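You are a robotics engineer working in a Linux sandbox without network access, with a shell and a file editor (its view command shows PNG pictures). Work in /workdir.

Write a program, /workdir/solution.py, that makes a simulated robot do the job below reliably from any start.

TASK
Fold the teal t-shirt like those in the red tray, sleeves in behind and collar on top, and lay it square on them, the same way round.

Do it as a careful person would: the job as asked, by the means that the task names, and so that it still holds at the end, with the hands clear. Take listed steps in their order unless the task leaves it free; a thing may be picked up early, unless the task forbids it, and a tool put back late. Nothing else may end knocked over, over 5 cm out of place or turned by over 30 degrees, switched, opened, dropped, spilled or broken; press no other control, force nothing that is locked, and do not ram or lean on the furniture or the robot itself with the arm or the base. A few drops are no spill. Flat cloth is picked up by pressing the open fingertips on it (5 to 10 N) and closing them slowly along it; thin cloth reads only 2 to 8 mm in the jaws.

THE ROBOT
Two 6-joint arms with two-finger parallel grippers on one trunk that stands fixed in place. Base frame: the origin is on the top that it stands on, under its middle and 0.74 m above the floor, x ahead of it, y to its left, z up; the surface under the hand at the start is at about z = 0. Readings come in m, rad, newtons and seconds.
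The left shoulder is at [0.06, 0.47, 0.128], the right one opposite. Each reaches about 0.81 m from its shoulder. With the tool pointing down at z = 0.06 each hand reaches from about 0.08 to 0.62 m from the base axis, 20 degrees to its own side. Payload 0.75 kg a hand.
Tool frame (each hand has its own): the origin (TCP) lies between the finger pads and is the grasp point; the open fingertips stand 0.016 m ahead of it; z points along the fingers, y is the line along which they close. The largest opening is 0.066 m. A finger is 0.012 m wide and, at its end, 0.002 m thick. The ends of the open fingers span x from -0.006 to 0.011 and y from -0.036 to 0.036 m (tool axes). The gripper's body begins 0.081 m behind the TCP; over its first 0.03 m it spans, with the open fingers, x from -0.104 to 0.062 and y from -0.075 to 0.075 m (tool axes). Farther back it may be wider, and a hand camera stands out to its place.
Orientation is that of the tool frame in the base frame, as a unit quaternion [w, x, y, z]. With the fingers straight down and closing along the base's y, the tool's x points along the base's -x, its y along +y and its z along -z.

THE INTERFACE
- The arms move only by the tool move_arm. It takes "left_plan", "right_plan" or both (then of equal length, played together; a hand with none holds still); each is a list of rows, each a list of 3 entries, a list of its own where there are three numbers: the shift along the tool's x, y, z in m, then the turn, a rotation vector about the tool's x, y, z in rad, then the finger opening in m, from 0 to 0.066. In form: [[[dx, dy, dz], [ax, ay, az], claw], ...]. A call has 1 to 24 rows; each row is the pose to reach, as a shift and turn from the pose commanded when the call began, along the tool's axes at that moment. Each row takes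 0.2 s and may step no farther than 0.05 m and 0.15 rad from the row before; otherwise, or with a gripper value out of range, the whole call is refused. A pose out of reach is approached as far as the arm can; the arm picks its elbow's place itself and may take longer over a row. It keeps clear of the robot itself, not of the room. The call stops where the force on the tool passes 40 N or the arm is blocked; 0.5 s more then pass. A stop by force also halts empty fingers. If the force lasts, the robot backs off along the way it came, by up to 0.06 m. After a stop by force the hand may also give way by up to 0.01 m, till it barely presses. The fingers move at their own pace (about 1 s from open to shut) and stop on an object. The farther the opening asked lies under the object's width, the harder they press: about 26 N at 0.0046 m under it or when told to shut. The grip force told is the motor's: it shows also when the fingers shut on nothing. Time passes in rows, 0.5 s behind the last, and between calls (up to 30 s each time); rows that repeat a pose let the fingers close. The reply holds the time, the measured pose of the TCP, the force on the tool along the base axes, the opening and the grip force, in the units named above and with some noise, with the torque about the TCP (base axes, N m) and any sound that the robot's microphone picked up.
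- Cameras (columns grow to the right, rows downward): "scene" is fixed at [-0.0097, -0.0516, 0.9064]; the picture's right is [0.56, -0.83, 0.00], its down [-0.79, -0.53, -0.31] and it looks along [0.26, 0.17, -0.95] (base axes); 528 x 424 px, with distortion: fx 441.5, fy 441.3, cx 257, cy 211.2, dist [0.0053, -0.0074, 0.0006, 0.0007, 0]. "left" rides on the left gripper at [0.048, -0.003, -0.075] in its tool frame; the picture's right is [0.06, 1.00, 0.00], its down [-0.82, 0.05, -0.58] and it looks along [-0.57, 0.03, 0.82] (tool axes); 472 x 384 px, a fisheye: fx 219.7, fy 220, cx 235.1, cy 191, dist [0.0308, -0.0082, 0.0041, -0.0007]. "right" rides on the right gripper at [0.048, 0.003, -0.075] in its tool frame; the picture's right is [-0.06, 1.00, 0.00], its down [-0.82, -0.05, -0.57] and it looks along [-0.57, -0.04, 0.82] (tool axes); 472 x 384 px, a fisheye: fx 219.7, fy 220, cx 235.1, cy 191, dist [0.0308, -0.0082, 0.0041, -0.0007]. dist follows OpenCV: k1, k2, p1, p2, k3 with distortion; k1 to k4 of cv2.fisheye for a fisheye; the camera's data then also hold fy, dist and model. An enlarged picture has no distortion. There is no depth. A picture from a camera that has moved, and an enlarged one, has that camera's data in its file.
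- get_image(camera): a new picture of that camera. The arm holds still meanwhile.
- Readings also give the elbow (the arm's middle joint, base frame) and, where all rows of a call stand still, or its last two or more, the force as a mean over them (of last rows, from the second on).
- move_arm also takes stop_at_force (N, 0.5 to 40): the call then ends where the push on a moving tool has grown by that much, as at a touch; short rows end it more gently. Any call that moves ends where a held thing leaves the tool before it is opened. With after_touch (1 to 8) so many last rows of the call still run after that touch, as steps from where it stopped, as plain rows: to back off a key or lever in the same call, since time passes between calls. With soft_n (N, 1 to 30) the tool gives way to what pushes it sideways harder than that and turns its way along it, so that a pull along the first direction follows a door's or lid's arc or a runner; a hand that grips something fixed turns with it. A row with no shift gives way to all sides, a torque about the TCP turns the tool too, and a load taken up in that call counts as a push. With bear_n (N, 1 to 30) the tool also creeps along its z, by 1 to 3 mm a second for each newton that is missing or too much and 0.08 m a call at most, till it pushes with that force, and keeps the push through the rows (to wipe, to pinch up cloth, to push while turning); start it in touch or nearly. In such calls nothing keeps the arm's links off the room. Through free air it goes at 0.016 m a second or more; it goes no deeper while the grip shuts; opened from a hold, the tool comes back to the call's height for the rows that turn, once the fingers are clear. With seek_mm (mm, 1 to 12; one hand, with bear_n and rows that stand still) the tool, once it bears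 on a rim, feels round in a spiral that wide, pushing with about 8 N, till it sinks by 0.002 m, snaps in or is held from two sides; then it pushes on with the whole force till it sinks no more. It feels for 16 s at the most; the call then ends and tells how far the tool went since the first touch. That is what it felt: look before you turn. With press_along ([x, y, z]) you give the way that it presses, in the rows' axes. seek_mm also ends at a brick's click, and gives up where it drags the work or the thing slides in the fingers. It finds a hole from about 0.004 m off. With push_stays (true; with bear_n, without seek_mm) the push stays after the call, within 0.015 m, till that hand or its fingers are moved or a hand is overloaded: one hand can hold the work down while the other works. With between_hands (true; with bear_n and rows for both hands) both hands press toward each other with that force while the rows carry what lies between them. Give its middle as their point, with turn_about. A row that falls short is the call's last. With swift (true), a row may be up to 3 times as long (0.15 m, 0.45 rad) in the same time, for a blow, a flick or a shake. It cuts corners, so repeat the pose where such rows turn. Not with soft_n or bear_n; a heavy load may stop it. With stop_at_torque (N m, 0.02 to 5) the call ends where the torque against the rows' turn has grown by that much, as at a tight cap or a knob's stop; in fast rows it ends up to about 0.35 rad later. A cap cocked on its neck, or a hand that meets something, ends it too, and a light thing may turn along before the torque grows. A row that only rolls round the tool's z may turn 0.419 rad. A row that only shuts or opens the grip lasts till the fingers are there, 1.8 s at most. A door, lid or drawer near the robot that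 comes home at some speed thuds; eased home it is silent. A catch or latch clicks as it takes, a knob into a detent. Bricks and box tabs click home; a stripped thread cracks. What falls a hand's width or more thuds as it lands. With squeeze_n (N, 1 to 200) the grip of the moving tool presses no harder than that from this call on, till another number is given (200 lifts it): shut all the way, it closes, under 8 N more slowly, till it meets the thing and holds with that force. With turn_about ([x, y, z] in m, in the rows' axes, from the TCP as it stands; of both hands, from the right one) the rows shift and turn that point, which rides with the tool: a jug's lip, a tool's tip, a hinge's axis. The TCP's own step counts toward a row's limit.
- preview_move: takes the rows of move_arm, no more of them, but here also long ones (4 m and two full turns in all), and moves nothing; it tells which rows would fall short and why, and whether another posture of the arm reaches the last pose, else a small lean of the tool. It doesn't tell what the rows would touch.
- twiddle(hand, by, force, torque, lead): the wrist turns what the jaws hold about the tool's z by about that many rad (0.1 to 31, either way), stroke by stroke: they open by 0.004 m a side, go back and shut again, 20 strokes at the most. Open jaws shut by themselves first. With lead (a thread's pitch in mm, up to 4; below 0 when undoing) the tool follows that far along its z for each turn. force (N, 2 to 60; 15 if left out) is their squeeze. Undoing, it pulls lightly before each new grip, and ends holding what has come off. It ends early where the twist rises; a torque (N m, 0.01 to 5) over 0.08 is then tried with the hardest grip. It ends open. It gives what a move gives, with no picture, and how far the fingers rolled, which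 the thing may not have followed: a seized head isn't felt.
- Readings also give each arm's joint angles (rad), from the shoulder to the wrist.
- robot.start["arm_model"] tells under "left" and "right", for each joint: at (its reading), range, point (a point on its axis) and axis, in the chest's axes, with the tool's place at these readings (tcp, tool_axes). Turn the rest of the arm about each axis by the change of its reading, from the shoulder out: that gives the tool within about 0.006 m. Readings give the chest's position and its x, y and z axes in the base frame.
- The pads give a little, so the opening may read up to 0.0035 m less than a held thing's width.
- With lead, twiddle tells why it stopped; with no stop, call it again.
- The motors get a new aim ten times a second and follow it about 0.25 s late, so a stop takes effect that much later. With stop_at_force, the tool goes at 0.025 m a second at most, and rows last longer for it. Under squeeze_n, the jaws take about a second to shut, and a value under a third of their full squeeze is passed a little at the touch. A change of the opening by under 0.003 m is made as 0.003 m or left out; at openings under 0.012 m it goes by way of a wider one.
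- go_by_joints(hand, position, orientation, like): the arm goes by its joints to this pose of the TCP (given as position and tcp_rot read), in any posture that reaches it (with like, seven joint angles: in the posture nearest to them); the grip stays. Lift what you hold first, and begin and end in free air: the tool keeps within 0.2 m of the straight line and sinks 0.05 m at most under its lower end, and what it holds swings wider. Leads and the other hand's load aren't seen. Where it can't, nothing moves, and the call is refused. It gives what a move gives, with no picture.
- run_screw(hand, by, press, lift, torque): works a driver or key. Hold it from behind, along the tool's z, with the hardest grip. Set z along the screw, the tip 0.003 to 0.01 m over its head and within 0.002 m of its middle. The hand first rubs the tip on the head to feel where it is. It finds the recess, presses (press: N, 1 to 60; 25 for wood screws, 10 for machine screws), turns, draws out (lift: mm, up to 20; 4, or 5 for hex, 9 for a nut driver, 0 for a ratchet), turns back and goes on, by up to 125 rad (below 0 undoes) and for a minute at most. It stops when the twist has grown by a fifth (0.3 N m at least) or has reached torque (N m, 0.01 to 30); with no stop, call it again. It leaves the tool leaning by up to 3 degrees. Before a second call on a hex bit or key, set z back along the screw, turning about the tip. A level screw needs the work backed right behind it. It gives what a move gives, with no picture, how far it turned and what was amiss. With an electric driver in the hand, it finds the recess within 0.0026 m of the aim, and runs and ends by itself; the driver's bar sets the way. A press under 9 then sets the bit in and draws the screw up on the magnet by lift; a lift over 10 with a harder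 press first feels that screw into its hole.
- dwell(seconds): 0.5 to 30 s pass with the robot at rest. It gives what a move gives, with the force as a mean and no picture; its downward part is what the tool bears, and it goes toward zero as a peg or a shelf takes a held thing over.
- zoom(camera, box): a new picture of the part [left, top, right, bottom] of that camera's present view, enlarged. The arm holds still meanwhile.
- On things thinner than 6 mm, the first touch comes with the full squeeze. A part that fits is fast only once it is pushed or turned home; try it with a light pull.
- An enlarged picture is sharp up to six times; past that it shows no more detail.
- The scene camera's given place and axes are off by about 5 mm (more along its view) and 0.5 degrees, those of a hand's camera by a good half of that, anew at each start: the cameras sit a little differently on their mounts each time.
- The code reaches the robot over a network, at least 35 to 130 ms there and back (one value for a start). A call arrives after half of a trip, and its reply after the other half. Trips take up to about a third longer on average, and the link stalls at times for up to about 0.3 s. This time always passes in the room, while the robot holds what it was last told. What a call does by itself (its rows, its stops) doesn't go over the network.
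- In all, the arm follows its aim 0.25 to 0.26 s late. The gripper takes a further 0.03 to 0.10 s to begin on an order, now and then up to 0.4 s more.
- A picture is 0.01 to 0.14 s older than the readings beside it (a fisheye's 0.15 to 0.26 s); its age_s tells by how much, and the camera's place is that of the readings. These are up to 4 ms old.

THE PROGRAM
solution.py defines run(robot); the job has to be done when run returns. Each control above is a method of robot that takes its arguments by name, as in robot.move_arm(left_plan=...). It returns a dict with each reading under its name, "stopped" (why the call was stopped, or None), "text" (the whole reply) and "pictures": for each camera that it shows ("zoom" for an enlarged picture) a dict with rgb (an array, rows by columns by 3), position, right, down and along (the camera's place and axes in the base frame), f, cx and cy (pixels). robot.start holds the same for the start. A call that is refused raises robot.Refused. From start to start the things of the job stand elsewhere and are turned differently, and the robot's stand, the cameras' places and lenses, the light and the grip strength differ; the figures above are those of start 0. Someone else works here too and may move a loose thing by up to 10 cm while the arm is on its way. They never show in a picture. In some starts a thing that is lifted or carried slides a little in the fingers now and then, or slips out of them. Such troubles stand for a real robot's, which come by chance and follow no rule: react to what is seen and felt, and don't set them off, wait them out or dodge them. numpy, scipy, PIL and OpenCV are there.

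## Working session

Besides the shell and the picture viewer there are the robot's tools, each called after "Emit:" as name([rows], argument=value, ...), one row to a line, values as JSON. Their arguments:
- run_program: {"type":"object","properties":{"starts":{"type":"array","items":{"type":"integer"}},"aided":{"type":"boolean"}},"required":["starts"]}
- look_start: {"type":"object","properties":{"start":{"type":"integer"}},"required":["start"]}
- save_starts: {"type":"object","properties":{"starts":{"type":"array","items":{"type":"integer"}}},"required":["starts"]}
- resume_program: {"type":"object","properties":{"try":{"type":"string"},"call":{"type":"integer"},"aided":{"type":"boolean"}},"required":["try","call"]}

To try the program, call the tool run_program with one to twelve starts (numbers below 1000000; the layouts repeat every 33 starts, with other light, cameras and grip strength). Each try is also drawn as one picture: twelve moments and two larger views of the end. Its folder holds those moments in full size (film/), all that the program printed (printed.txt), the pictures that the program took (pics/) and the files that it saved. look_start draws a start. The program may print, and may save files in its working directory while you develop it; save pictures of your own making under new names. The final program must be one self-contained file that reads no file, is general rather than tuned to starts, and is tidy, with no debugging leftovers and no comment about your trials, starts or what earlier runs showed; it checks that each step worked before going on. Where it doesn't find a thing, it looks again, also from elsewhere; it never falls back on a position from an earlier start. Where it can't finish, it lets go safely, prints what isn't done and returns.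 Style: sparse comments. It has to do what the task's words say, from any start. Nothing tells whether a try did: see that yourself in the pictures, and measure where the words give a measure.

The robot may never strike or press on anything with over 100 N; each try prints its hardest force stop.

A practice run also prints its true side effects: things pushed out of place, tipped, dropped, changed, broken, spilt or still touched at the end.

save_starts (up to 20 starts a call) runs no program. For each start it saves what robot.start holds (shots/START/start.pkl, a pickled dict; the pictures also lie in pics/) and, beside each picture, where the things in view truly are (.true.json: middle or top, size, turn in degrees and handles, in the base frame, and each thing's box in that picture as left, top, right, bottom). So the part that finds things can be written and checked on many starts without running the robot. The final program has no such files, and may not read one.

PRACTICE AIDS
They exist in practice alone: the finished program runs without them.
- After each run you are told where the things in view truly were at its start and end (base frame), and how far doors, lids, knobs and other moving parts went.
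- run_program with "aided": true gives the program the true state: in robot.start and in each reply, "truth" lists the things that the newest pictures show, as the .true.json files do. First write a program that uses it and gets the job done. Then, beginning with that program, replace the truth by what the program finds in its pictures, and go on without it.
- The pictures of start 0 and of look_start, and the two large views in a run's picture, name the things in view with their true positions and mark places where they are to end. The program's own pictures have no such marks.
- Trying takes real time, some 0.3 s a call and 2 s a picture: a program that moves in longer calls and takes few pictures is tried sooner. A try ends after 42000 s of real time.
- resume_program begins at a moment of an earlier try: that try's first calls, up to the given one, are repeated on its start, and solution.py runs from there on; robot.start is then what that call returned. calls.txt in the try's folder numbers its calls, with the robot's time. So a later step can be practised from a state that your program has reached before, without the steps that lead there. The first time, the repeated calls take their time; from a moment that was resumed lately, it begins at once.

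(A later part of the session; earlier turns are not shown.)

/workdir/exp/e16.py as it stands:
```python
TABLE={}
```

View /workdir/tmp/v.png

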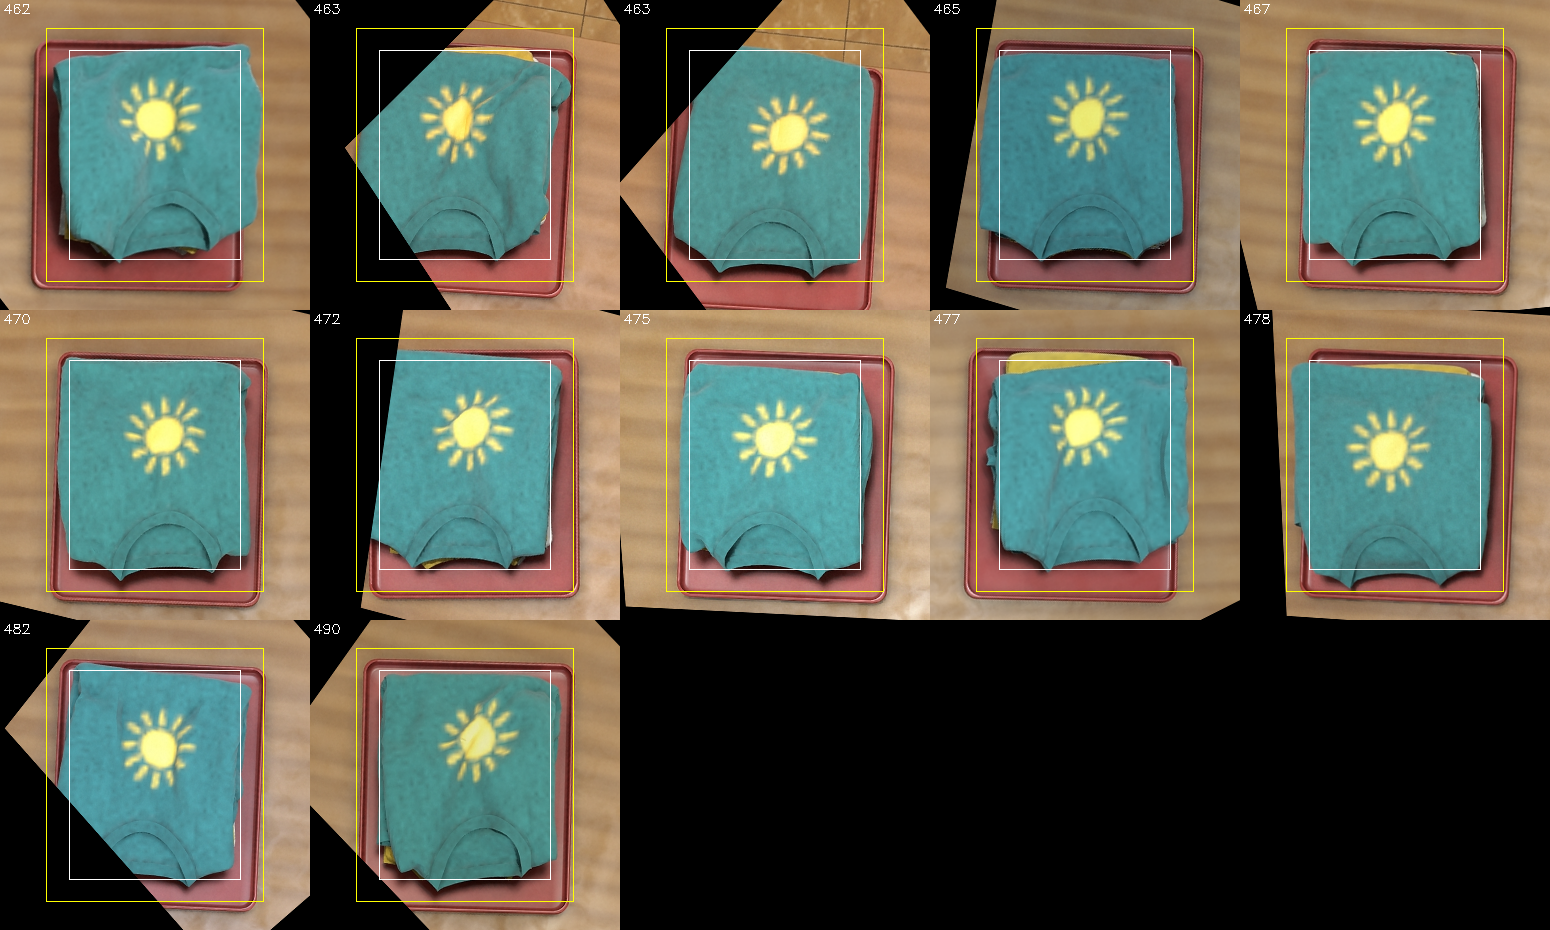

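```bash
cd /workdir; cat build.sh; wc -l src/*.py exp/common3.py exp/e16.py; cat src/job.py
```

```text
#!/bin/bash
cd /workdir; cat src/motion.py src/dev.py src/vision.py src/tray.py src/hands.py "$@" > solution.py
  144 src/base0.py
   19 src/dev.py
  180 src/hands.py
  455 src/job.py
  185 src/motion.py
   94 src/tray.py
  277 src/vision.py
   23 exp/common3.py
    1 exp/e16.py
 1378 total


FOLD, TAUT = 0.088, 0.006
RIM_GRIP, RIM_LEAN, FOOT = np.array([0.08, 0.145]), 0.2, 0.132
AHEAD = {"left": 0.0, "right": 0.0}
INWARD, INWARD_LEAN = {"left": -np.pi / 2, "right": np.pi / 2}, 0.42
ON_PILE = PILE_TOP + 0.016
PATIENCE, LAST_START = 650, 950


def by_side(first, second, leftward=(0, 1)):
    """Deals two things, each beginning with a place, to the left and the right hand."""
    return dict(zip(HANDS, sorted((first, second), key=lambda thing: -thing[0] @ leftward)))


def arc(start, end, rise, low):
    return [(at(start + (end - start) * (1 - np.cos(t)) / 2, low * t / np.pi + rise * np.sin(t)), None)
            for t in np.linspace(0, np.pi, 9)[1:]]


def over(frame, *way):
    """A way for both hands along the frame's middle line, from (up, height) or (up, height, tilt)."""
    return [(frame.point((0, up)), height, wrap(frame.turn, np.pi), sum(tilt)) for up, height, *tilt in way]


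def side_edge(view, frame, side, up):
    return side * frame.local(view.edge(frame.point((0, up)), side * frame.across))[0]


def midway(view, frame, ups):
    return np.mean([view.edge(frame.point((0, up)), side * frame.across) for up in ups for side in (1, -1)], axis=0)


def middle_line(view, low, high):
    """The frame at the hem that runs through both places on the cloth."""
    line = Frame(low, angle(high - low))
    hem = [line.local(view.edge(line.point((across, 0)), -line.up))[1] for across in np.arange(-2, 3) * 0.02]
    return Frame(line.point((0, np.median(hem))), line.turn)


def find_neck(view, frame):
    points = TOP_PART[np.abs(TOP_PART[:, 0]) < 0.07]
    found = least_squares(lambda q: np.r_[sample(view.depth, frame.point(points + q)), 0.3 * q], [0.0, 0.0],
                          loss="soft_l1", f_scale=0.003, x_scale=0.01)
    return frame.point(found.x + [0, LENGTH])


def loose_hem(view, frame, side):
    """How far up to take this side of the hem; None if it is turned in."""
    return next((up for up in (0.06, 0.03) if side_edge(view, frame, side, up) > FOLD + 0.025), None)


def loose_sleeve(view, frame, side):
    """How far up to take this sleeve, or what else still stands out on its side; None if all is turned in."""
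    points = frame.local(view.cloth) * [side, 1]
    points = points[(points[:, 1] > 0.1) & (points[:, 1] < 0.39)]
    widest = points[:, 0].max()
    if widest > HALF:
        return np.clip(points[points[:, 0] > widest - 0.03, 1].mean() - 0.02, 0.255, 0.3)
    return min(points[points[:, 0] > widest - 0.01, 1].mean(), 0.36) if widest > FOLD + 0.036 else None


def near_foot(frame):
    return np.linalg.norm(frame.origin - SHOULDER[nearer(frame.origin)][:2]) < 0.31


def cleared(frame, margin=0.0):
    """The tray's frame, shifted as far as is needed to clear the nearer arm's foot."""
    foot = SHOULDER[nearer(frame.origin)][:2]
    gap = frame.point(np.clip(frame.local(foot), -TRAY / 2, TRAY / 2)) - foot
    return Frame(frame.origin + unit(gap) * max(FOOT + margin - np.linalg.norm(gap), 0), frame.turn)


class Job(Hands):
    tray = home = lay = None
    side, misses = 1, 0

    def in_time(self):
        return self.reading["time_s"] < V.get('limit', 620)

    def expect(self, fine, complaint):
        """Begins again over a flaw while there is time for that."""
        if not fine:
            if self.reading["time_s"] < PATIENCE:
                raise Setback(complaint)
            print("Not as it should be:", complaint)

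    def find_tray(self):
        """Finds the tray anew, with its frame pointing to the pile's collars."""
        self.park()
        scene, spots = self.picture("scene"), list(LOOKOUTS)
        rim = rim_points(scene)
        if self.tray is not None:
            spots.insert(0, self.tray.origin)
        elif len(rim) > 60:
            spots.insert(0, np.array(cv2.minAreaRect(rim.astype(np.float32))[0]))
        for spot in spots:
            for _ in range(2):
                frame, picture, share = fit_tray([self.peer(spot, 0.35), scene])
                if frame is None:
                    break
                if share > (0.25 if self.tray and np.linalg.norm(frame.origin - spot) < 0.06 else 0.5):
                    ends = [frame, Frame(frame.origin, frame.turn + np.pi)]
                    self.tray = max(ends, key=lambda end: neckline(picture, end, PILE_TOP)
                                    if self.tray is None else end.up @ self.tray.up)
                    terr(self.tray)  #DEV
                    return
                spot = frame.origin
        raise Setback("the red tray was not found")

    def stroke(self, place, turn, choice):
        """Takes the tray by the rim at its collar end, slides its middle to place and turns it; True if it got there."""
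        tray, hand = self.tray, nearer(self.tray.origin)
        goal, way = Frame(place, tray.turn + turn), tray.local(place) + [turn * RIM_GRIP[1], 0]

        def awkward(p):
            room = min(np.linalg.norm(frame.point(p) - SHOULDER[hand][:2]) for frame in (tray, goal))
            return abs(p[0] * (way[1] + abs(way[0]) / 2) - p[1] * way[0]) + 3 * max(0.215 - room, 0)

        spot = sorted(RIM_GRIP * [[1, 1], [-1, 1]], key=awkward)[choice]
        # The hand leans outward, which keeps the back of its inner finger off the pile.
        rot = pinch_pose(hand, tray.point(spot), tray.up, tilt=RIM_LEAN * at(tray.across, 0))
        if rot is None:
            return False
        swing = wrap(heading(hand, goal.point(spot)) - heading(hand, tray.point(spot)))
        if abs(roll(hand, tray.point(spot), rot) + turn - swing) > 2.5:
            rot = rot @ spin([0, 0, np.pi])

        def pose(share, height, claw=None):
            frame = Frame(tray.origin + share * (place - tray.origin), tray.turn + share * turn)
            frame = cleared(frame, 0.03 * np.sin(np.pi * share)) if 0 < share < 1 else frame
            turned_rot = spin([0, 0, share * turn]) @ rot
            return at(frame.point(spot + [0, RIM_LEAN * height]), height) - turned_rot @ TIP, turned_rot, claw

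        self.park([other for other in HANDS if other != hand])
        for lead, height, trust in (([self.rise(hand, 0.13), pose(0, 0.14, 0.028)], 0.1, 0.6), ([], 0.05, 0.7)):
            if not self.move({hand: lead + [pose(0, height)]}):
                return False
            rim = tray.local(rim_points(self.picture(hand))) - [spot[0], TRAY[1] / 2]
            rim = rim[(np.abs(rim) < 0.04).all(axis=1), 1]
            log('  rim' if lead else '  low', spot, place, round(turn, 2), len(rim), np.median(rim) if len(rim) else None)  #DEV
            if len(rim) < 12:
                return False
            spot[1] = RIM_GRIP[1] + trust * np.median(rim)
        self.home = self.home or tray
        self.move({hand: [pose(0, 0.03), pose(0, 0.002)]}, step=0.02)
        if self.tip(hand)[2] < 0.015:
            self.move({hand: [(self.place(hand) + [0, 0, 0.001], None, None)]})
            self.grip([hand], 0.0, 200)
            care = {"stop_at_force": 20} if near_foot(tray) or near_foot(goal) else {}
            if self.holding([hand]) and self.move({hand: [pose(i / 6, 0.006) for i in range(7)]}, 0.025, **care):
                self.tray = goal
        self.release([hand], 0.018)
        return self.tray is goal

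    def slide_tray(self, goal, slack):
        """Slides the tray to goal; it is turned clear of the arm's foot, its collar end going round the far way."""
        choice = 0
        for _ in range(14):
            turn = wrap(goal.turn + self.side * np.pi / 2) - wrap(self.tray.turn + self.side * np.pi / 2)
            if np.linalg.norm(goal.origin - self.tray.origin) < slack and abs(turn) < 7 * slack:
                return
            wide = abs(turn) > (0.25 if near_foot(goal) and self.tray.up[0] > 0 else 0.7)
            limit = 0.3 if near_foot(self.tray) and wide else 1.15
            done = self.stroke(np.array([0.36, self.side * 0.26]) if wide else goal.origin,
                               np.clip(turn + np.clip(turn / 3, -0.08, 0.08), -limit, limit), choice)
            choice = 0 if done else 1 - choice
            self.find_tray()
        raise Setback("the tray could not be slid into place")

    def make_room(self):
        if (self.side * self.tray.point(TRAY * CORNERS)[:, 1]).min() < 0.165 or self.tray.up[0] > -0.7:
            self.slide_tray(Frame((np.clip(self.tray.origin[0], 0.34, 0.38), self.side * 0.35), np.pi), 0.035)

    def put_tray_back(self):
        if self.home is not None:
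            away = unit(cleared(self.home).origin - self.home.origin)
            self.slide_tray(Frame(self.home.origin + 0.014 * away, self.home.turn), 0.022)
            self.inspect(self.tray, 0.044)

    def string_out(self, hand):
        """Lays what hangs from one hand down in a line toward the robot."""
        y = self.lay.origin[1] + SIDE[hand] * 0.03
        here, rot = self.tip(hand), upright(heading(hand, (0.3, y)))
        self.carry({hand: [(at(here, max(here[2], 0.38)), None)] + [
            (np.array([x, y, z]), rot) for x, z in ((0.46, 0.44), (0.43, 0.33), (0.3, 0.15), (0.17, 0.015))]})
        self.release([hand], 0.04)

    def let_go(self):
        """Sets down what is still held and clears the hands."""
        shut = [hand for hand in HANDS if self.claw[hand] == 0]
        bearer = [hand for hand in shut if self.holding([hand]) and self.tip(hand)[2] > 0.1
                  and hand not in self.astray][:1]
        others = [hand for hand in shut if hand not in bearer]
        if others:
            self.release(others, 0.04)
        self.park([hand for hand in HANDS if hand not in bearer])
        for hand in bearer:
            self.string_out(hand)

    def draw_out(self):
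        """Lifts the shirt with one hand from wherever it lies, on the table or on the pile, and strings it out."""
        view = self.survey(0.008)
        raised = beyond(self.tray, TRAY, view.cloth.mean(axis=0)) < 0
        if raised:
            view = self.survey(ON_PILE)
        room = -beyond(self.tray, PILE, GRID) if raised else beyond(self.tray, TRAY, GRID)
        spots = GRID[(view.depth > 0.02) & (room > 0.03) & (beyond(Frame((0.32, 0), 0), (0.8, 0.36), GRID) < 0)]
        if not len(spots):
            raise Setback("the shirt lies out of reach")
        spot = spots[np.argmax(np.linalg.norm(spots - view.cloth.mean(axis=0), axis=1))]
        hand = nearer(spot)
        self.pinch(view, {hand: (spot, along(heading(hand, spot) + np.pi / 2))}, 0.04, PILE_TOP * raised, 0.13)
        self.string_out(hand)

    def take_ends(self, view, ends, leftward=(0, 1)):
        """Pinches two ends of the shirt; after a miss, the hands come straight from their shoulders."""
        spots = {}
        for hand, (end,) in by_side(*zip(ends), leftward).items():
            inward = unit(view.cloth[np.linalg.norm(view.cloth - end, axis=1) < 0.04].mean(axis=0) - end)
            yaw = heading(hand, end) if self.misses else angle(inward)
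            spots[hand] = end + 0.024 * inward, along(yaw + np.pi / 2)
        if beyond(self.tray, TRAY, np.array([spot for spot, _ in spots.values()])).min() < 0.01:
            raise Missed("the cloth lies on the tray")
        self.pinch(view, spots, 0.04, clear=0.13, lean=0.3 if self.misses else 0.15)

    def spread(self, view, ends, leftward=(0, 1)):
        """Lifts the shirt by two ends, draws it taut and lays it away from the robot."""
        self.take_ends(view, ends, leftward)
        gap, facing = min(self.gap(), 0.44), self.grasp_line()[0]
        swing = [(self.lay.point((0, 0.22)), 0.16, facing / 2, 0)] if abs(facing) > 1 else []
        self.tow(gap, AHEAD, swing + over(self.lay, (0.18, 0.2), (0.09, 0.4)))
        fault(self, 'slip1')  #DEV
        while gap < 0.425:
            gap += 0.04 if gap < 0.37 else 0.02
            self.tow(gap, AHEAD, over(self.lay, (0.09, 0.4)))
            if np.linalg.norm(self.aim["left"] - self.aim["right"]) \
                    - np.linalg.norm(self.place("left") - self.place("right")) > 0.019:
                break
        self.tow(gap - 0.015, AHEAD, over(self.lay, (0.085, 0.35), (0.12, 0.28), (0.2, 0.18), (0.375, 0.014)))
        self.release(HANDS, 0.04)

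    def turn_sideways(self, view, frame):
        """Lays the shirt crosswise by its sleeves, so that each hand can take the other's; gives their places."""
        self.take_ends(view, find_sleeves(view, frame))
        way = [(np.array([0.33, -self.side * y]), height, self.side * turn * np.pi / 2, 0) for y, height, turn in (
            (0.085, 0.2, 0), (0.13, 0.38, 0.5), (0.2, 0.38, 1), (0.18, 0.27, 1), (0.11, 0.15, 1), (-0.02, 0.014, 1))]
        self.tow(0.31, AHEAD, way)
        self.release(HANDS, 0.04)
        return [way[-1][0] + [x, self.side * 0.03] for x in (-0.2, 0.2)]

    def lay_by_hem(self, view, frame):
        """Hangs the shirt by the corners of its hem and lays it down toward the robot."""
        outline, spots = frame.local(view.outline), []
        for side in (1, -1):
            corner = outline[np.argmax(outline @ [side, -1])]
            up = frame.local(view.edge(frame.point((corner[0] - side * 0.02, 0.05)), -frame.up))[1] + 0.008
            spots.append((frame.point((side * (side_edge(view, frame, side, up + 0.02) - 0.01), up)), frame.across))
        self.pinch(view, by_side(*spots), 0.032, lean=-0.3 if frame.origin[0] < 0.12 else 0)
        gap, (facing, yaws) = min(2 * HALF - 0.034, self.gap() + 0.03), self.grasp_line()
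        way = [(frame.point((0, 0.14)), 0.2, facing, 0)] + over(
            self.lay, (0.32, 0.475), (0.45, 0.445), (0.41, 0.345), (0.25, 0.155), (0.09, 0.035, 0.15), (0.008, 0.008, 0.3))
        if V.get('fault') == 'slip2': self.tow(2 * HALF - 0.034, yaws, way[:2]); fault(self, 'slip2')  #DEV
        self.tow(gap, yaws, way)
        self.release(HANDS)

    def flatten(self):
        """Brings the shirt flat and face down with its hem toward the robot; gives the view and its frame."""
        done, self.misses = ["heaped"], 0
        while self.in_time():
            view = self.survey(0.008 if done[-1] == "heaped" else 0.004)
            frame, share = find_hem(view)
            seen(self, view, 's', 'hem', share, done[-4:])  #DEV
            whole = fit(view, frame, np.r_[HEM_PART, TOP_PART]) if share > 0.78 else None
            flat = whole and np.percentile(misfit(view, whole, TOP_PART), 70) < 0.012 and whole.up @ self.lay.up > 0.95
            plain = whole and frame.up @ self.lay.up > 0.9 or share > 0.9
            bottom = bottom_edge(view, self.lay) if done[-1] == "spread" and not plain else None
            motif = view.layer(lambda picture: colours(picture)["yellow"])[view.depth > 0.03].sum() * CELL ** 2
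            if whole: log('flat', np.percentile(misfit(view, whole, TOP_PART), 70), 'sun', motif, whole.origin, whole.turn)  #DEV
            try:
                if self.misses == 3:
                    self.draw_out()
                    done.append("heaped")
                elif done[-1] == "sideways":
                    self.spread(view, [nearest(view.outline, sleeve) for sleeve in sleeves], (self.side, 0))
                    done.append("spread")
                elif flat and motif > 0.0004:
                    sleeves = self.turn_sideways(view, whole)
                    done.append("sideways")
                elif flat and np.linalg.norm(whole.origin - self.lay.origin) < 0.04 and abs(wrap(whole.turn)) < 0.12:
                    return view, whole
                elif (bottom or whole) and done[-2:] != ["laid"] * 2:
                    self.lay_by_hem(view, bottom or frame)
                    done.append("laid")
                else:
                    self.spread(view, find_sleeves(view, self.lay) if done[-1] == "laid"
                                else find_corners(view, self.lay) if done[-1] == "spread" else find_ends(view))
                    done.append("spread")
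                self.misses = 0
            except Missed as e:
                log('MISSED', e)  #DEV
                self.misses = (self.misses + 1) % 4
                self.let_go()
        raise Setback("the shirt could not be laid flat")

    def turn_in(self, view, frame, side, up):
        """Takes the side's edge at that height and turns it over the fold line."""
        hand, edge = HANDS[::side][0], side_edge(view, frame, side, up)
        bite, slant = (0.03, 0.01) if up > 0.2 else (0.024, 0.0)
        start = frame.point((side * (edge - bite / 2 + 0.004), up))
        end = frame.point((side * (2 * FOLD - edge + 0.016), up + slant))
        shift = self.pinch(view, {hand: (start, frame.across)}, bite + 0.008)
        self.carry({hand: arc(self.tip(hand)[:2], end + shift, 0.33 * np.linalg.norm(end - start), 0.016)}, step=0.035)
        log('  pull', side, np.array([edge, up]), frame.local(end), frame.local(self.reached(hand) - shift), self.holding([hand]))  #DEV
        self.release([hand], 0.02)

    def fold_down(self, view, strip):
        """Lifts the shoulders, which draws the strip out, and lays them just beyond the hem."""
        across = np.clip(min(side_edge(view, strip, side, 0.38) for side in (1, -1)) - 0.014, 0.058, 0.075)
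        tops = [strip.local(view.edge(strip.point((side * across, 0.35)), strip.up))[1] for side in (1, -1)]
        top, slant = np.mean(tops) - 0.012, np.clip((tops[0] - tops[1]) / 2, -0.008, 0.008)
        spots = [(strip.point((side * across, top + side * slant)), strip.up) for side in (1, -1)]
        shift = self.pinch(view, by_side(*spots), 0.044, lean=INWARD_LEAN, tilt=0.06 * at(strip.across, 0))
        gap, line = max(self.gap(), 2 * across) + TAUT, Frame(strip.origin + shift, strip.turn)
        self.tow(gap, INWARD, over(line, (top + 0.005, 0.05, 0.06), (top + 0.02, 0.19)), INWARD_LEAN, 0.035)
        lifted, panel = View(self.picture("scene"), 0.006), Frame(strip.point((0, 0.115)), strip.turn)
        if not np.any(beyond(Frame(strip.point((0, 0.17)), strip.turn), (0.24, 0.16), lifted.cut) < 0):
            hem = strip.local(lifted.edge(strip.point((0, 0.22)), -strip.up))[1]
            if abs(hem - 0.12) > 0.06:
                raise Setback("the strip did not follow its shoulders")
            panel = middle_line(lifted, midway(lifted, strip, (hem + 0.025, hem + 0.05)),
                                midway(lifted, strip, (hem + 0.12, hem + 0.15)))
        log('drag', 'tops', np.array(tops), 'gap', gap, 'panel', strip.local(panel.origin), wrap(panel.turn - strip.turn))  #DEV
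        line = Frame(panel.point((0, -0.025)) + shift, panel.turn)
        self.tow(gap, INWARD, over(line, (0.23, 0.19), (0.12, 0.145), (0.035, 0.075, -0.3), (0, 0.028, -0.3)),
                 INWARD_LEAN, 0.04)
        self.release(HANDS, 0.03)

    def fold(self, view, frame):
        """Turns in the corners of the hem, then the sleeves, and folds the strip in half."""
        for _ in range(8):
            if sample(view.depth, frame.point([(0, 0.06), (0, 0.2), (0, 0.37)])).min() < 0.025:
                raise Setback("the shirt no longer lies straight")
            pulls = {side: loose_hem(view, frame, side) for side in (1, -1)}
            if not any(pulls.values()):
                frame = middle_line(view, midway(view, frame, (0.03, 0.06, 0.09)), find_neck(view, frame))
                pulls = {side: loose_sleeve(view, frame, side) for side in (1, -1)}
            edges(view, frame)  #DEV
            try:
                if not any(pulls.values()):
                    halves = [side_edge(view, frame, side, up) for side in (1, -1) for up in np.arange(0.03, 0.37, 0.03)]
                    self.expect(min(halves) > FOLD - 0.026, "a side is turned in too far")
                    fault(self, 'strip')  #DEV
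                    return self.fold_down(view, frame)
                for side, up in pulls.items():
                    if up:
                        self.turn_in(view, frame, side, up)
                view = self.survey(0.006)
            except Missed as e:
                log('MISSED', e)  #DEV
                self.let_go()
                old, view = view, self.survey(0.006)
                moved = view.cloth.mean(axis=0) - old.cloth.mean(axis=0)
                frame = follow(old, frame, view, Frame(frame.origin + moved, frame.turn))[0]
            seen(self, view, 'f')  #DEV
        raise Setback("the sides would not stay turned in")

    def draw_onto_pile(self, view):
        """Draws the bundle onto the pile by its fold; its open end trails all the way, which keeps it shut."""
        bundle, (_, length) = rectangle(view.outline, self.lay.turn)
        spots = [(view.edge(bundle.point((across, 0)), bundle.up) - 0.008 * bundle.up, bundle.up)
                 for across in (0.068, -0.068)]
        shift = self.pinch(view, by_side(*spots), 0.04, lean=INWARD_LEAN)
        gap, pile = max(self.gap(), 0.136) + TAUT, pile_in(view.pictures[0], self.tray)
        line = Frame(pile.origin + shift, pile.turn)
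        self.tow(gap, INWARD, over(bundle, (length / 2 - 0.03, 0.07), (length / 2 - 0.125, 0.125))
                 + over(Frame(line.origin + [0, self.side * 0.03], line.turn), (0.17, 0.14)), INWARD_LEAN, 0.035)
        fault(self, 'slip3')  #DEV
        self.tow(gap, INWARD, over(line, (0.08, 0.185), (0.02, 0.17), (-0.045, 0.09)), INWARD_LEAN, 0.03)
        for to_go, up, height in ((0.053, -0.085, 0.031), (0.013, -0.104, 0.024)):
            guess = Frame(pile.point((0, to_go)), pile.turn + np.pi)
            now, share = follow(view, bundle, View(self.picture("scene"), ON_PILE), guess)
            aside, skew = np.clip(pile.local(now.origin)[0], -0.03, 0.03), np.clip(now.turn - guess.turn, -0.15, 0.15)
            log('  steer', up, pile.local(now.origin) - [0, to_go], round(np.degrees(skew), 1), 'share', round(share, 2))  #DEV
            trust = np.clip((share - 0.2) / 0.15, 0, 1) * (np.linalg.norm(now.origin - guess.origin) < 0.06)
            line = Frame(line.point((-trust * aside, 0)), line.turn - 0.7 * trust * skew)
            self.tow(gap, INWARD, over(line, (up, PILE_TOP + height)), INWARD_LEAN, 0.02)
        self.release(HANDS, 0.03, back=0.005, lift=0.07)
        return pile

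    def stack(self):
        """Checks the folded shirt, brings the tray next to it and lays it on the pile, whose frame it gives."""
        view = self.survey(0.012)
        bundle, size = rectangle(view.outline, self.lay.turn)
        stray = beyond(bundle, size, view.outline)
        seen(self, view, 'folded', 'bundle', bundle.origin, np.degrees(bundle.turn).round(1), size, stray.max().round(3), stray.min().round(3), stray.std().round(4))  #DEV
        self.expect(np.abs(size - PILE).max() < 0.026 and stray.max() < 0.02 and stray.std() < 0.01,
                    "the folded shirt is not square")
        fault(self, 'bundle')  #DEV
        self.find_tray()
        self.slide_tray(Frame((0.36, self.side * ((self.side * view.outline[:, 1]).max() + 0.165)), np.pi), 0.025)
        for _ in range(3):
            try:
                view = self.survey(0.012)
                seen(self, view, 'bundle')  #DEV
                return self.draw_onto_pile(view)
            except Missed as e:
                log('MISSED', e)  #DEV
                self.let_go()
        raise Setback("the folded shirt could not be picked up")

    def inspect(self, pile, limit=0.032):
        view = self.survey(ON_PILE)
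        shirt, size = rectangle(view.outline, pile.turn)
        off = np.abs(pile.local(shirt.point(size * CORNERS)) - PILE * CORNERS).max()
        seen(self, view, 'pile', 'INSPECT', pile.local(shirt.origin), np.degrees(wrap(shirt.turn - pile.turn)).round(1), size, 'off', off.round(3), 'out', beyond(shirt, size, view.outline).max().round(3))  #DEV
        if limit < 0.04: final(self)  #DEV
        fault(self, 'pile')  #DEV
        self.expect(off < limit and beyond(shirt, size, view.outline).max() < 0.022,
                    "the shirt does not lie square on the pile")

    def fold_and_stack(self):
        self.find_tray()
        self.side = SIDE[nearer(self.tray.origin)]
        self.lay = Frame((0.08, -self.side * 0.085), 0)
        for attempt in range(6):
            try:
                if attempt:
                    self.find_tray()
                    if np.mean(beyond(self.tray, TRAY, self.survey(0.008).cloth) < 0) > 0.05:
                        self.draw_out()
                self.make_room()
                self.fold(*self.flatten())
                return self.inspect(self.stack())
            except Setback as setback:
                log('SETBACK', setback, self.reading['time_s'], self.reading['stopped'])  #DEV
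                print("Setback:", setback)
                self.let_go()
                if not self.in_time():
                    break
        raise Setback("the shirt is not folded and stacked")


def run(robot):
    job = Job(robot)
    begin(job)  #DEV
    for step in (job.fold_and_stack, job.put_tray_back):
        try:
            step()
        except (Setback, robot.Refused, ValueError, cv2.error) as trouble:
            log('GAVE UP', __import__('traceback').format_exc())  #DEV
            print("Not done:", trouble)
            job.let_go()
    job.park()
    if job.tray: final(job)  #DEV
```

```bash
cd /workdir; cat src/motion.py src/dev.py; cat exp/common3.py exp/e16.py
```

```text
import numpy as np
import cv2
from scipy import ndimage
from scipy.optimize import least_squares, minimize
from scipy.spatial.transform import Rotation, Slerp

HANDS = ("left", "right")
SHOULDER = {"left": np.array([0.06, 0.47, 0.128]), "right": np.array([0.06, -0.47, 0.128])}
UPPER_ARM, FOREARM, HAND = 0.306, 0.3, 0.2
TIP = np.array([0.004, 0, 0.016])


def at(p, z):
    return np.array([p[0], p[1], z], float)


def unit(v):
    return np.asarray(v, float) / max(np.linalg.norm(v), 1e-9)


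def angle(v):
    return np.arctan2(v[1], v[0])


def along(a):
    return np.array([np.cos(a), np.sin(a)])


def wrap(a, period=2 * np.pi):
    return (a + period / 2) % period - period / 2


def heading(hand, p):
    return angle(np.asarray(p)[:2] - SHOULDER[hand][:2])


def spin(axis):
    return Rotation.from_rotvec(axis).as_matrix()


def upright(yaw, lean=0.0):
    """Fingers down and closing across yaw; lean tips them toward yaw."""
    return Rotation.from_euler("ZY", [yaw, np.pi - lean]).as_matrix()


def yaw_of(rot):
    return angle(rot[:, 1]) - np.pi / 2


def roll(hand, p, rot):
    """How far the wrist is rolled from its middle."""
    return wrap(yaw_of(rot) - heading(hand, p))


def stiffness(hand, p):
    """Newtons that the arm presses down with at p for each metre that it is held back."""
    return np.clip(150 / np.sum((p[:2] - SHOULDER[hand][:2]) ** 2), 800, 3000)


def in_reach(hand, p, fingers):
    """Whether the arm gets to p with the fingers pointing along each row of fingers."""
    wrist = p - HAND * fingers - SHOULDER[hand]
    flat, far = np.hypot(wrist[:, 0], wrist[:, 1]), np.linalg.norm(wrist, axis=1)
    rise = np.arctan2(wrist[:, 2], flat) + np.arccos(np.clip(
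        (UPPER_ARM ** 2 + far ** 2 - FOREARM ** 2) / (2 * UPPER_ARM * far), -1, 1))
    elbow = UPPER_ARM * np.c_[wrist[:, :2] * (np.cos(rise) / flat)[:, None], np.sin(rise)]
    bend = np.sum((wrist - elbow) * fingers, axis=1) / FOREARM
    return (far < 0.585) & (far > 0.16) & (bend > np.cos(1.95))


def reaching(hand, p, rot):
    """rot, tipped away from the shoulder as little as is needed to get to p."""
    if in_reach(hand, p, rot[None, :, 2])[0]:
        return rot
    side = at(along(heading(hand, p) - np.pi / 2), 0)
    turns = Rotation.from_rotvec(np.arange(0, 1.9, 0.01)[:, None] * side)
    fingers = turns.apply(rot[:, 2])
    good = in_reach(hand, p, fingers)
    best = np.argmax(good) if good.any() else np.argmax(fingers @ (p - SHOULDER[hand]))
    return turns[int(best)].as_matrix() @ rot


def pinch_pose(hand, xy, closing, least_lean=0.0, tilt=(0, 0, 0)):
    """The orientation nearest to the wanted closing line that sets both fingertips down at xy."""
    ahead = heading(hand, xy)
    off = wrap(angle(closing) - np.pi / 2 - 0.75 * ahead, np.pi) - 0.25 * ahead
    leans = np.arange(least_lean, 0.8, 0.02)
    for share in np.linspace(1, 0, 11):
        yaw = ahead + off * share
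        fingers = np.c_[np.sin(leans)[:, None] * along(yaw), -np.cos(leans)] @ spin(tilt).T
        good = in_reach(hand, at(xy, 0.04), fingers) & (leans < max(0.8 - 0.25 * share, least_lean + 0.2))
        if good.any():
            return spin(tilt) @ upright(yaw, leans[np.argmax(good)])
    return None


class Arms:
    def __init__(self, robot):
        self.robot, self.reading = robot, robot.start
        self.aim, self.rot, self.claw, self.astray = {}, {}, {}, set()
        for hand in HANDS:
            self.resync(hand)
            self.claw[hand] = min(self.width(hand), 0.066)

    def place(self, hand):
        return np.array(self.reading[hand + "_position"])

    def facing(self, hand):
        return Rotation.from_quat(np.roll(self.reading[hand + "_tcp_rot"], -1)).as_matrix()

    def width(self, hand):
        return self.reading[hand + "_grip_width"]

    def force(self, hand):
        return np.array(self.reading[hand + "_force"])

    def resync(self, hand):
        self.aim[hand], self.rot[hand] = self.place(hand), self.facing(hand)

    def play(self, rows, **options):
        """Runs rows of (place, orientation, opening) for each hand; False if they were cut short."""
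        for first in range(0, len(next(iter(rows.values()))), 24):
            part = {hand: rows[hand][first:first + 24] for hand in rows}
            plans = {hand + "_plan": [[(self.rot[hand].T @ (p - self.aim[hand])).tolist(),
                                       Rotation.from_matrix(self.rot[hand].T @ rot).as_rotvec().tolist(),
                                       float(claw)] for p, rot, claw in part[hand]] for hand in part}
            self.reading = self.robot.move_arm(**plans, **options)
            for hand in part:
                self.aim[hand], self.rot[hand], self.claw[hand] = part[hand][-1]
            log_move(self, part)  #DEV
            self.astray |= {hand for hand in part if np.linalg.norm(self.place(hand) - self.aim[hand]) > 0.04
                            or Rotation.from_matrix(self.facing(hand) @ self.rot[hand].T).magnitude() > 0.14}
            if self.reading["stopped"] or self.astray & set(part):
                for hand in part:
                    self.resync(hand)
                return False
        return True

    def reset(self, hand, place, rot):
        """Goes to the pose with the elbow up and the wrist bent down."""
        like = [-heading(hand, place), -0.55, 0, 2.18, 0, 1.52, -heading(hand, place)]
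        try:
            self.reading = self.robot.go_by_joints(hand=hand, position=list(place), like=like,
                                                   orientation=np.roll(Rotation.from_matrix(rot).as_quat(), 1).tolist())
        except self.robot.Refused:
            return
        self.aim[hand], self.rot[hand] = np.array(place), rot
        self.astray.discard(hand)
        log_move(self, {hand: []})  #DEV
        if self.reading["stopped"]:
            self.resync(hand)

    def route(self, ways, step=0.047):
        """Rows through each hand's waypoints (place, orientation, opening); None keeps an entry."""
        count = max(len(way) for way in ways.values())
        dense, cost = {}, np.full(6 * count, 1e-6)
        for hand, way in ways.items():
            last = (self.aim[hand], self.rot[hand], self.claw[hand])
            poses = [last]
            for point in list(way) + [(None, None, None)] * (count - len(way)):
                p, rot, claw = (old if new is None else new for old, new in zip(last, point))
                p, turn = np.asarray(p, float), Rotation.from_matrix(last[1].T @ rot).as_rotvec()
                swing = wrap(heading(hand, p) - heading(hand, last[0]))
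                if abs(swing + roll(hand, p, rot) - roll(hand, *last[:2])) > np.pi and np.linalg.norm(turn) > 2:
                    turn -= 2 * np.pi * unit(turn)
                for t in np.arange(1, 7) / 6:
                    q = last[0] + (p - last[0]) * t
                    poses.append((q, reaching(hand, q, last[1] @ spin(turn * t)), claw))
                last = (p, rot, claw)
            places, rots = np.array([p[0] for p in poses]), Rotation.from_matrix([p[1] for p in poses])
            cost = np.maximum.reduce([cost, np.linalg.norm(np.diff(places, axis=0), axis=1) / step,
                                      (rots[:-1].inv() * rots[1:]).magnitude() / max(0.145, 3 * step)])
            dense[hand] = places, rots, [p[2] for p in poses]
        clock = np.r_[0, np.cumsum(cost)]
        ticks = np.linspace(0, clock[-1], int(np.ceil(clock[-1])) + 1)[1:]
        return {hand: list(zip(np.stack([np.interp(ticks, clock, c) for c in places.T], axis=1),
                               Slerp(clock, rots)(ticks).as_matrix(),
                               [claws[i] for i in np.searchsorted(clock, ticks)]))
                for hand, (places, rots, claws) in dense.items()}

    def move(self, ways, step=0.047, **options):
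        return self.play(self.route(ways, step), **options)

    def grip(self, hands, claw, squeeze=15):
        return self.play({hand: [(self.aim[hand], self.rot[hand], claw)] for hand in hands}, squeeze_n=squeeze)
import time as _time, pickle as _pickle, builtins as _builtins
_D={'f':None,'n':0,'t0':_time.time(),'truth':None}
def log(*a):
    if _D['f'] is None: _D['f']=open('log.txt','w')
    with np.printoptions(precision=3,suppress=True,linewidth=200): _builtins.print(*a,file=_D['f'],flush=True)
def log_move(s,part):
    L=s.reading; _D['calls']=_D.get('calls',0)+1
    log(f"  mv{_D['calls']} t={L['time_s']} w={_time.time()-_D['t0']:.0f} n={len(next(iter(part.values())))}",L['stopped'] or '',
        *[f"| {h[0]} {np.round(s.place(h),3).tolist()} e{np.round(1000*(s.place(h)-s.aim[h])).astype(int).tolist()} r{np.degrees(Rotation.from_matrix(s.facing(h)@s.rot[h].T).magnitude()):.0f} F{np.round(s.force(h)).astype(int).tolist()} g{1000*s.width(h):.1f}/{L[h+'_grip_force']:.0f}" for h in part])
    if L['stopped'] or any(np.linalg.norm(s.place(h)-s.aim[h])>0.022 for h in part): log('   TEXT',L['text'].split('time_s')[0][:400],L['text'][-300:].replace(chr(10),' '))
def keep(arms,r,name):
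    _D['n']+=1; _D['calls']=_D.get('calls',0)+1; _D['truth']=r.get('truth')
    r=dict(r); r['pictures']={k:{a:b for a,b in p.items() if a!='masks'} for k,p in r['pictures'].items()}; r['readings']={k:v for k,v in arms.reading.items() if k not in('pictures','truth','text')}
    _pickle.dump(r,open(f"r{_D['n']:03d}_{name}.pkl",'wb'))
    log(f"  pic{_D['n']} call{_D['calls']} {name}")
def shot(arms,cam,name=None,box=None):
    r=arms.robot.get_image(camera=cam) if box is None else arms.robot.zoom(camera=cam,box=[int(x) for x in box])
    keep(arms,r,name or cam); return r['pictures'][cam if box is None else 'zoom']
def truth(name='teal'): return ([t for t in _D['truth'] or [] if name in t['name']]+[None])[0]

V={}
def terr(fr):
    t=truth('tray')
    if t: log('  TRAY err',1000*(fr.origin-t['centre'][:2]),np.degrees(wrap(fr.turn-np.radians(t['yaw']+90))).round(1),t['centre'],t['yaw'])
def seen(A,view,name,*a):
    log('LOOK',name,round(view.area,4),len(view.pictures),*a,{k:v for k,v in (truth() or {}).items() if k in('top_z','lies_open')}); keep(A,{'pictures':{'scene':{k:v for k,v in view.pictures[0].items() if k!='masks'}},'truth':_D['truth']},'V'+name); _D['calls']-=1
def final(A):
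    A.park(); c=shot(A,'scene','end'); u,v=pixels(c,np.array([at(A.tray.point(p),z) for p in TRAY/2*[[1,1],[1,-1],[-1,1],[-1,-1]] for z in(0,.07)]))
    box=[max(u.min()-12,0),max(v.min()-12,0),min(u.max()+12,527),min(v.max()+12,423)]
    if box[2]-box[0]>60 and box[3]-box[1]>60: shot(A,'scene','Zend',box)
LAY={0: (0.205, 0.037), 1: (0.224, -0.034), 2: (0.281, -0.073), 3: (0.356, -0.089), 4: (0.323, -0.081), 5: (0.417, -0.047), 6: (0.416, 0.083), 7: (0.22, 0.065), 8: (0.415, 0.014), 9: (0.257, -0.011), 10: (0.356, -0.061), 11: (0.376, -0.08), 12: (0.357, -0.087), 13: (0.326, -0.056), 14: (0.303, 0.013), 15: (0.225, 0.056), 16: (0.374, -0.125), 17: (0.306, -0.056), 18: (0.285, 0.036), 19: (0.293, -0.123), 20: (0.332, -0.044), 21: (0.22, -0.035), 22: (0.366, -0.098), 23: (0.351, 0.033), 24: (0.298, -0.092), 25: (0.323, -0.047), 26: (0.283, -0.013), 27: (0.32, -0.018), 28: (0.324, 0.049), 29: (0.348, -0.016), 30: (0.269, 0.011), 31: (0.434, -0.06), 32: (0.29, 0.013)}
def begin(A):
    V.clear(); T=_D['truth']=A.robot.start.get('truth')
    if T and TABLE:
        k=min(LAY,key=lambda k:np.hypot(LAY[k][0]-T[0]['centre'][0],LAY[k][1]-T[0]['centre'][1])); V.update(TABLE.get(k,{})); log('layout',k,V)
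def fault(A,name):
    if V.get('fault')==name:
        V['fault']=None; log('FAULT',name)
        if name.startswith('slip'): A.grip([V.get('hand','right')],0.02)
        raise Setback('injected '+name)
def edges(view,frame):
    for s in (1,-1): log('  edges', s, np.array([side_edge(view, frame, s, up) for up in (0.025, 0.06, 0.12, 0.2, 0.29, 0.34, 0.38)]))
TABLE={}
```

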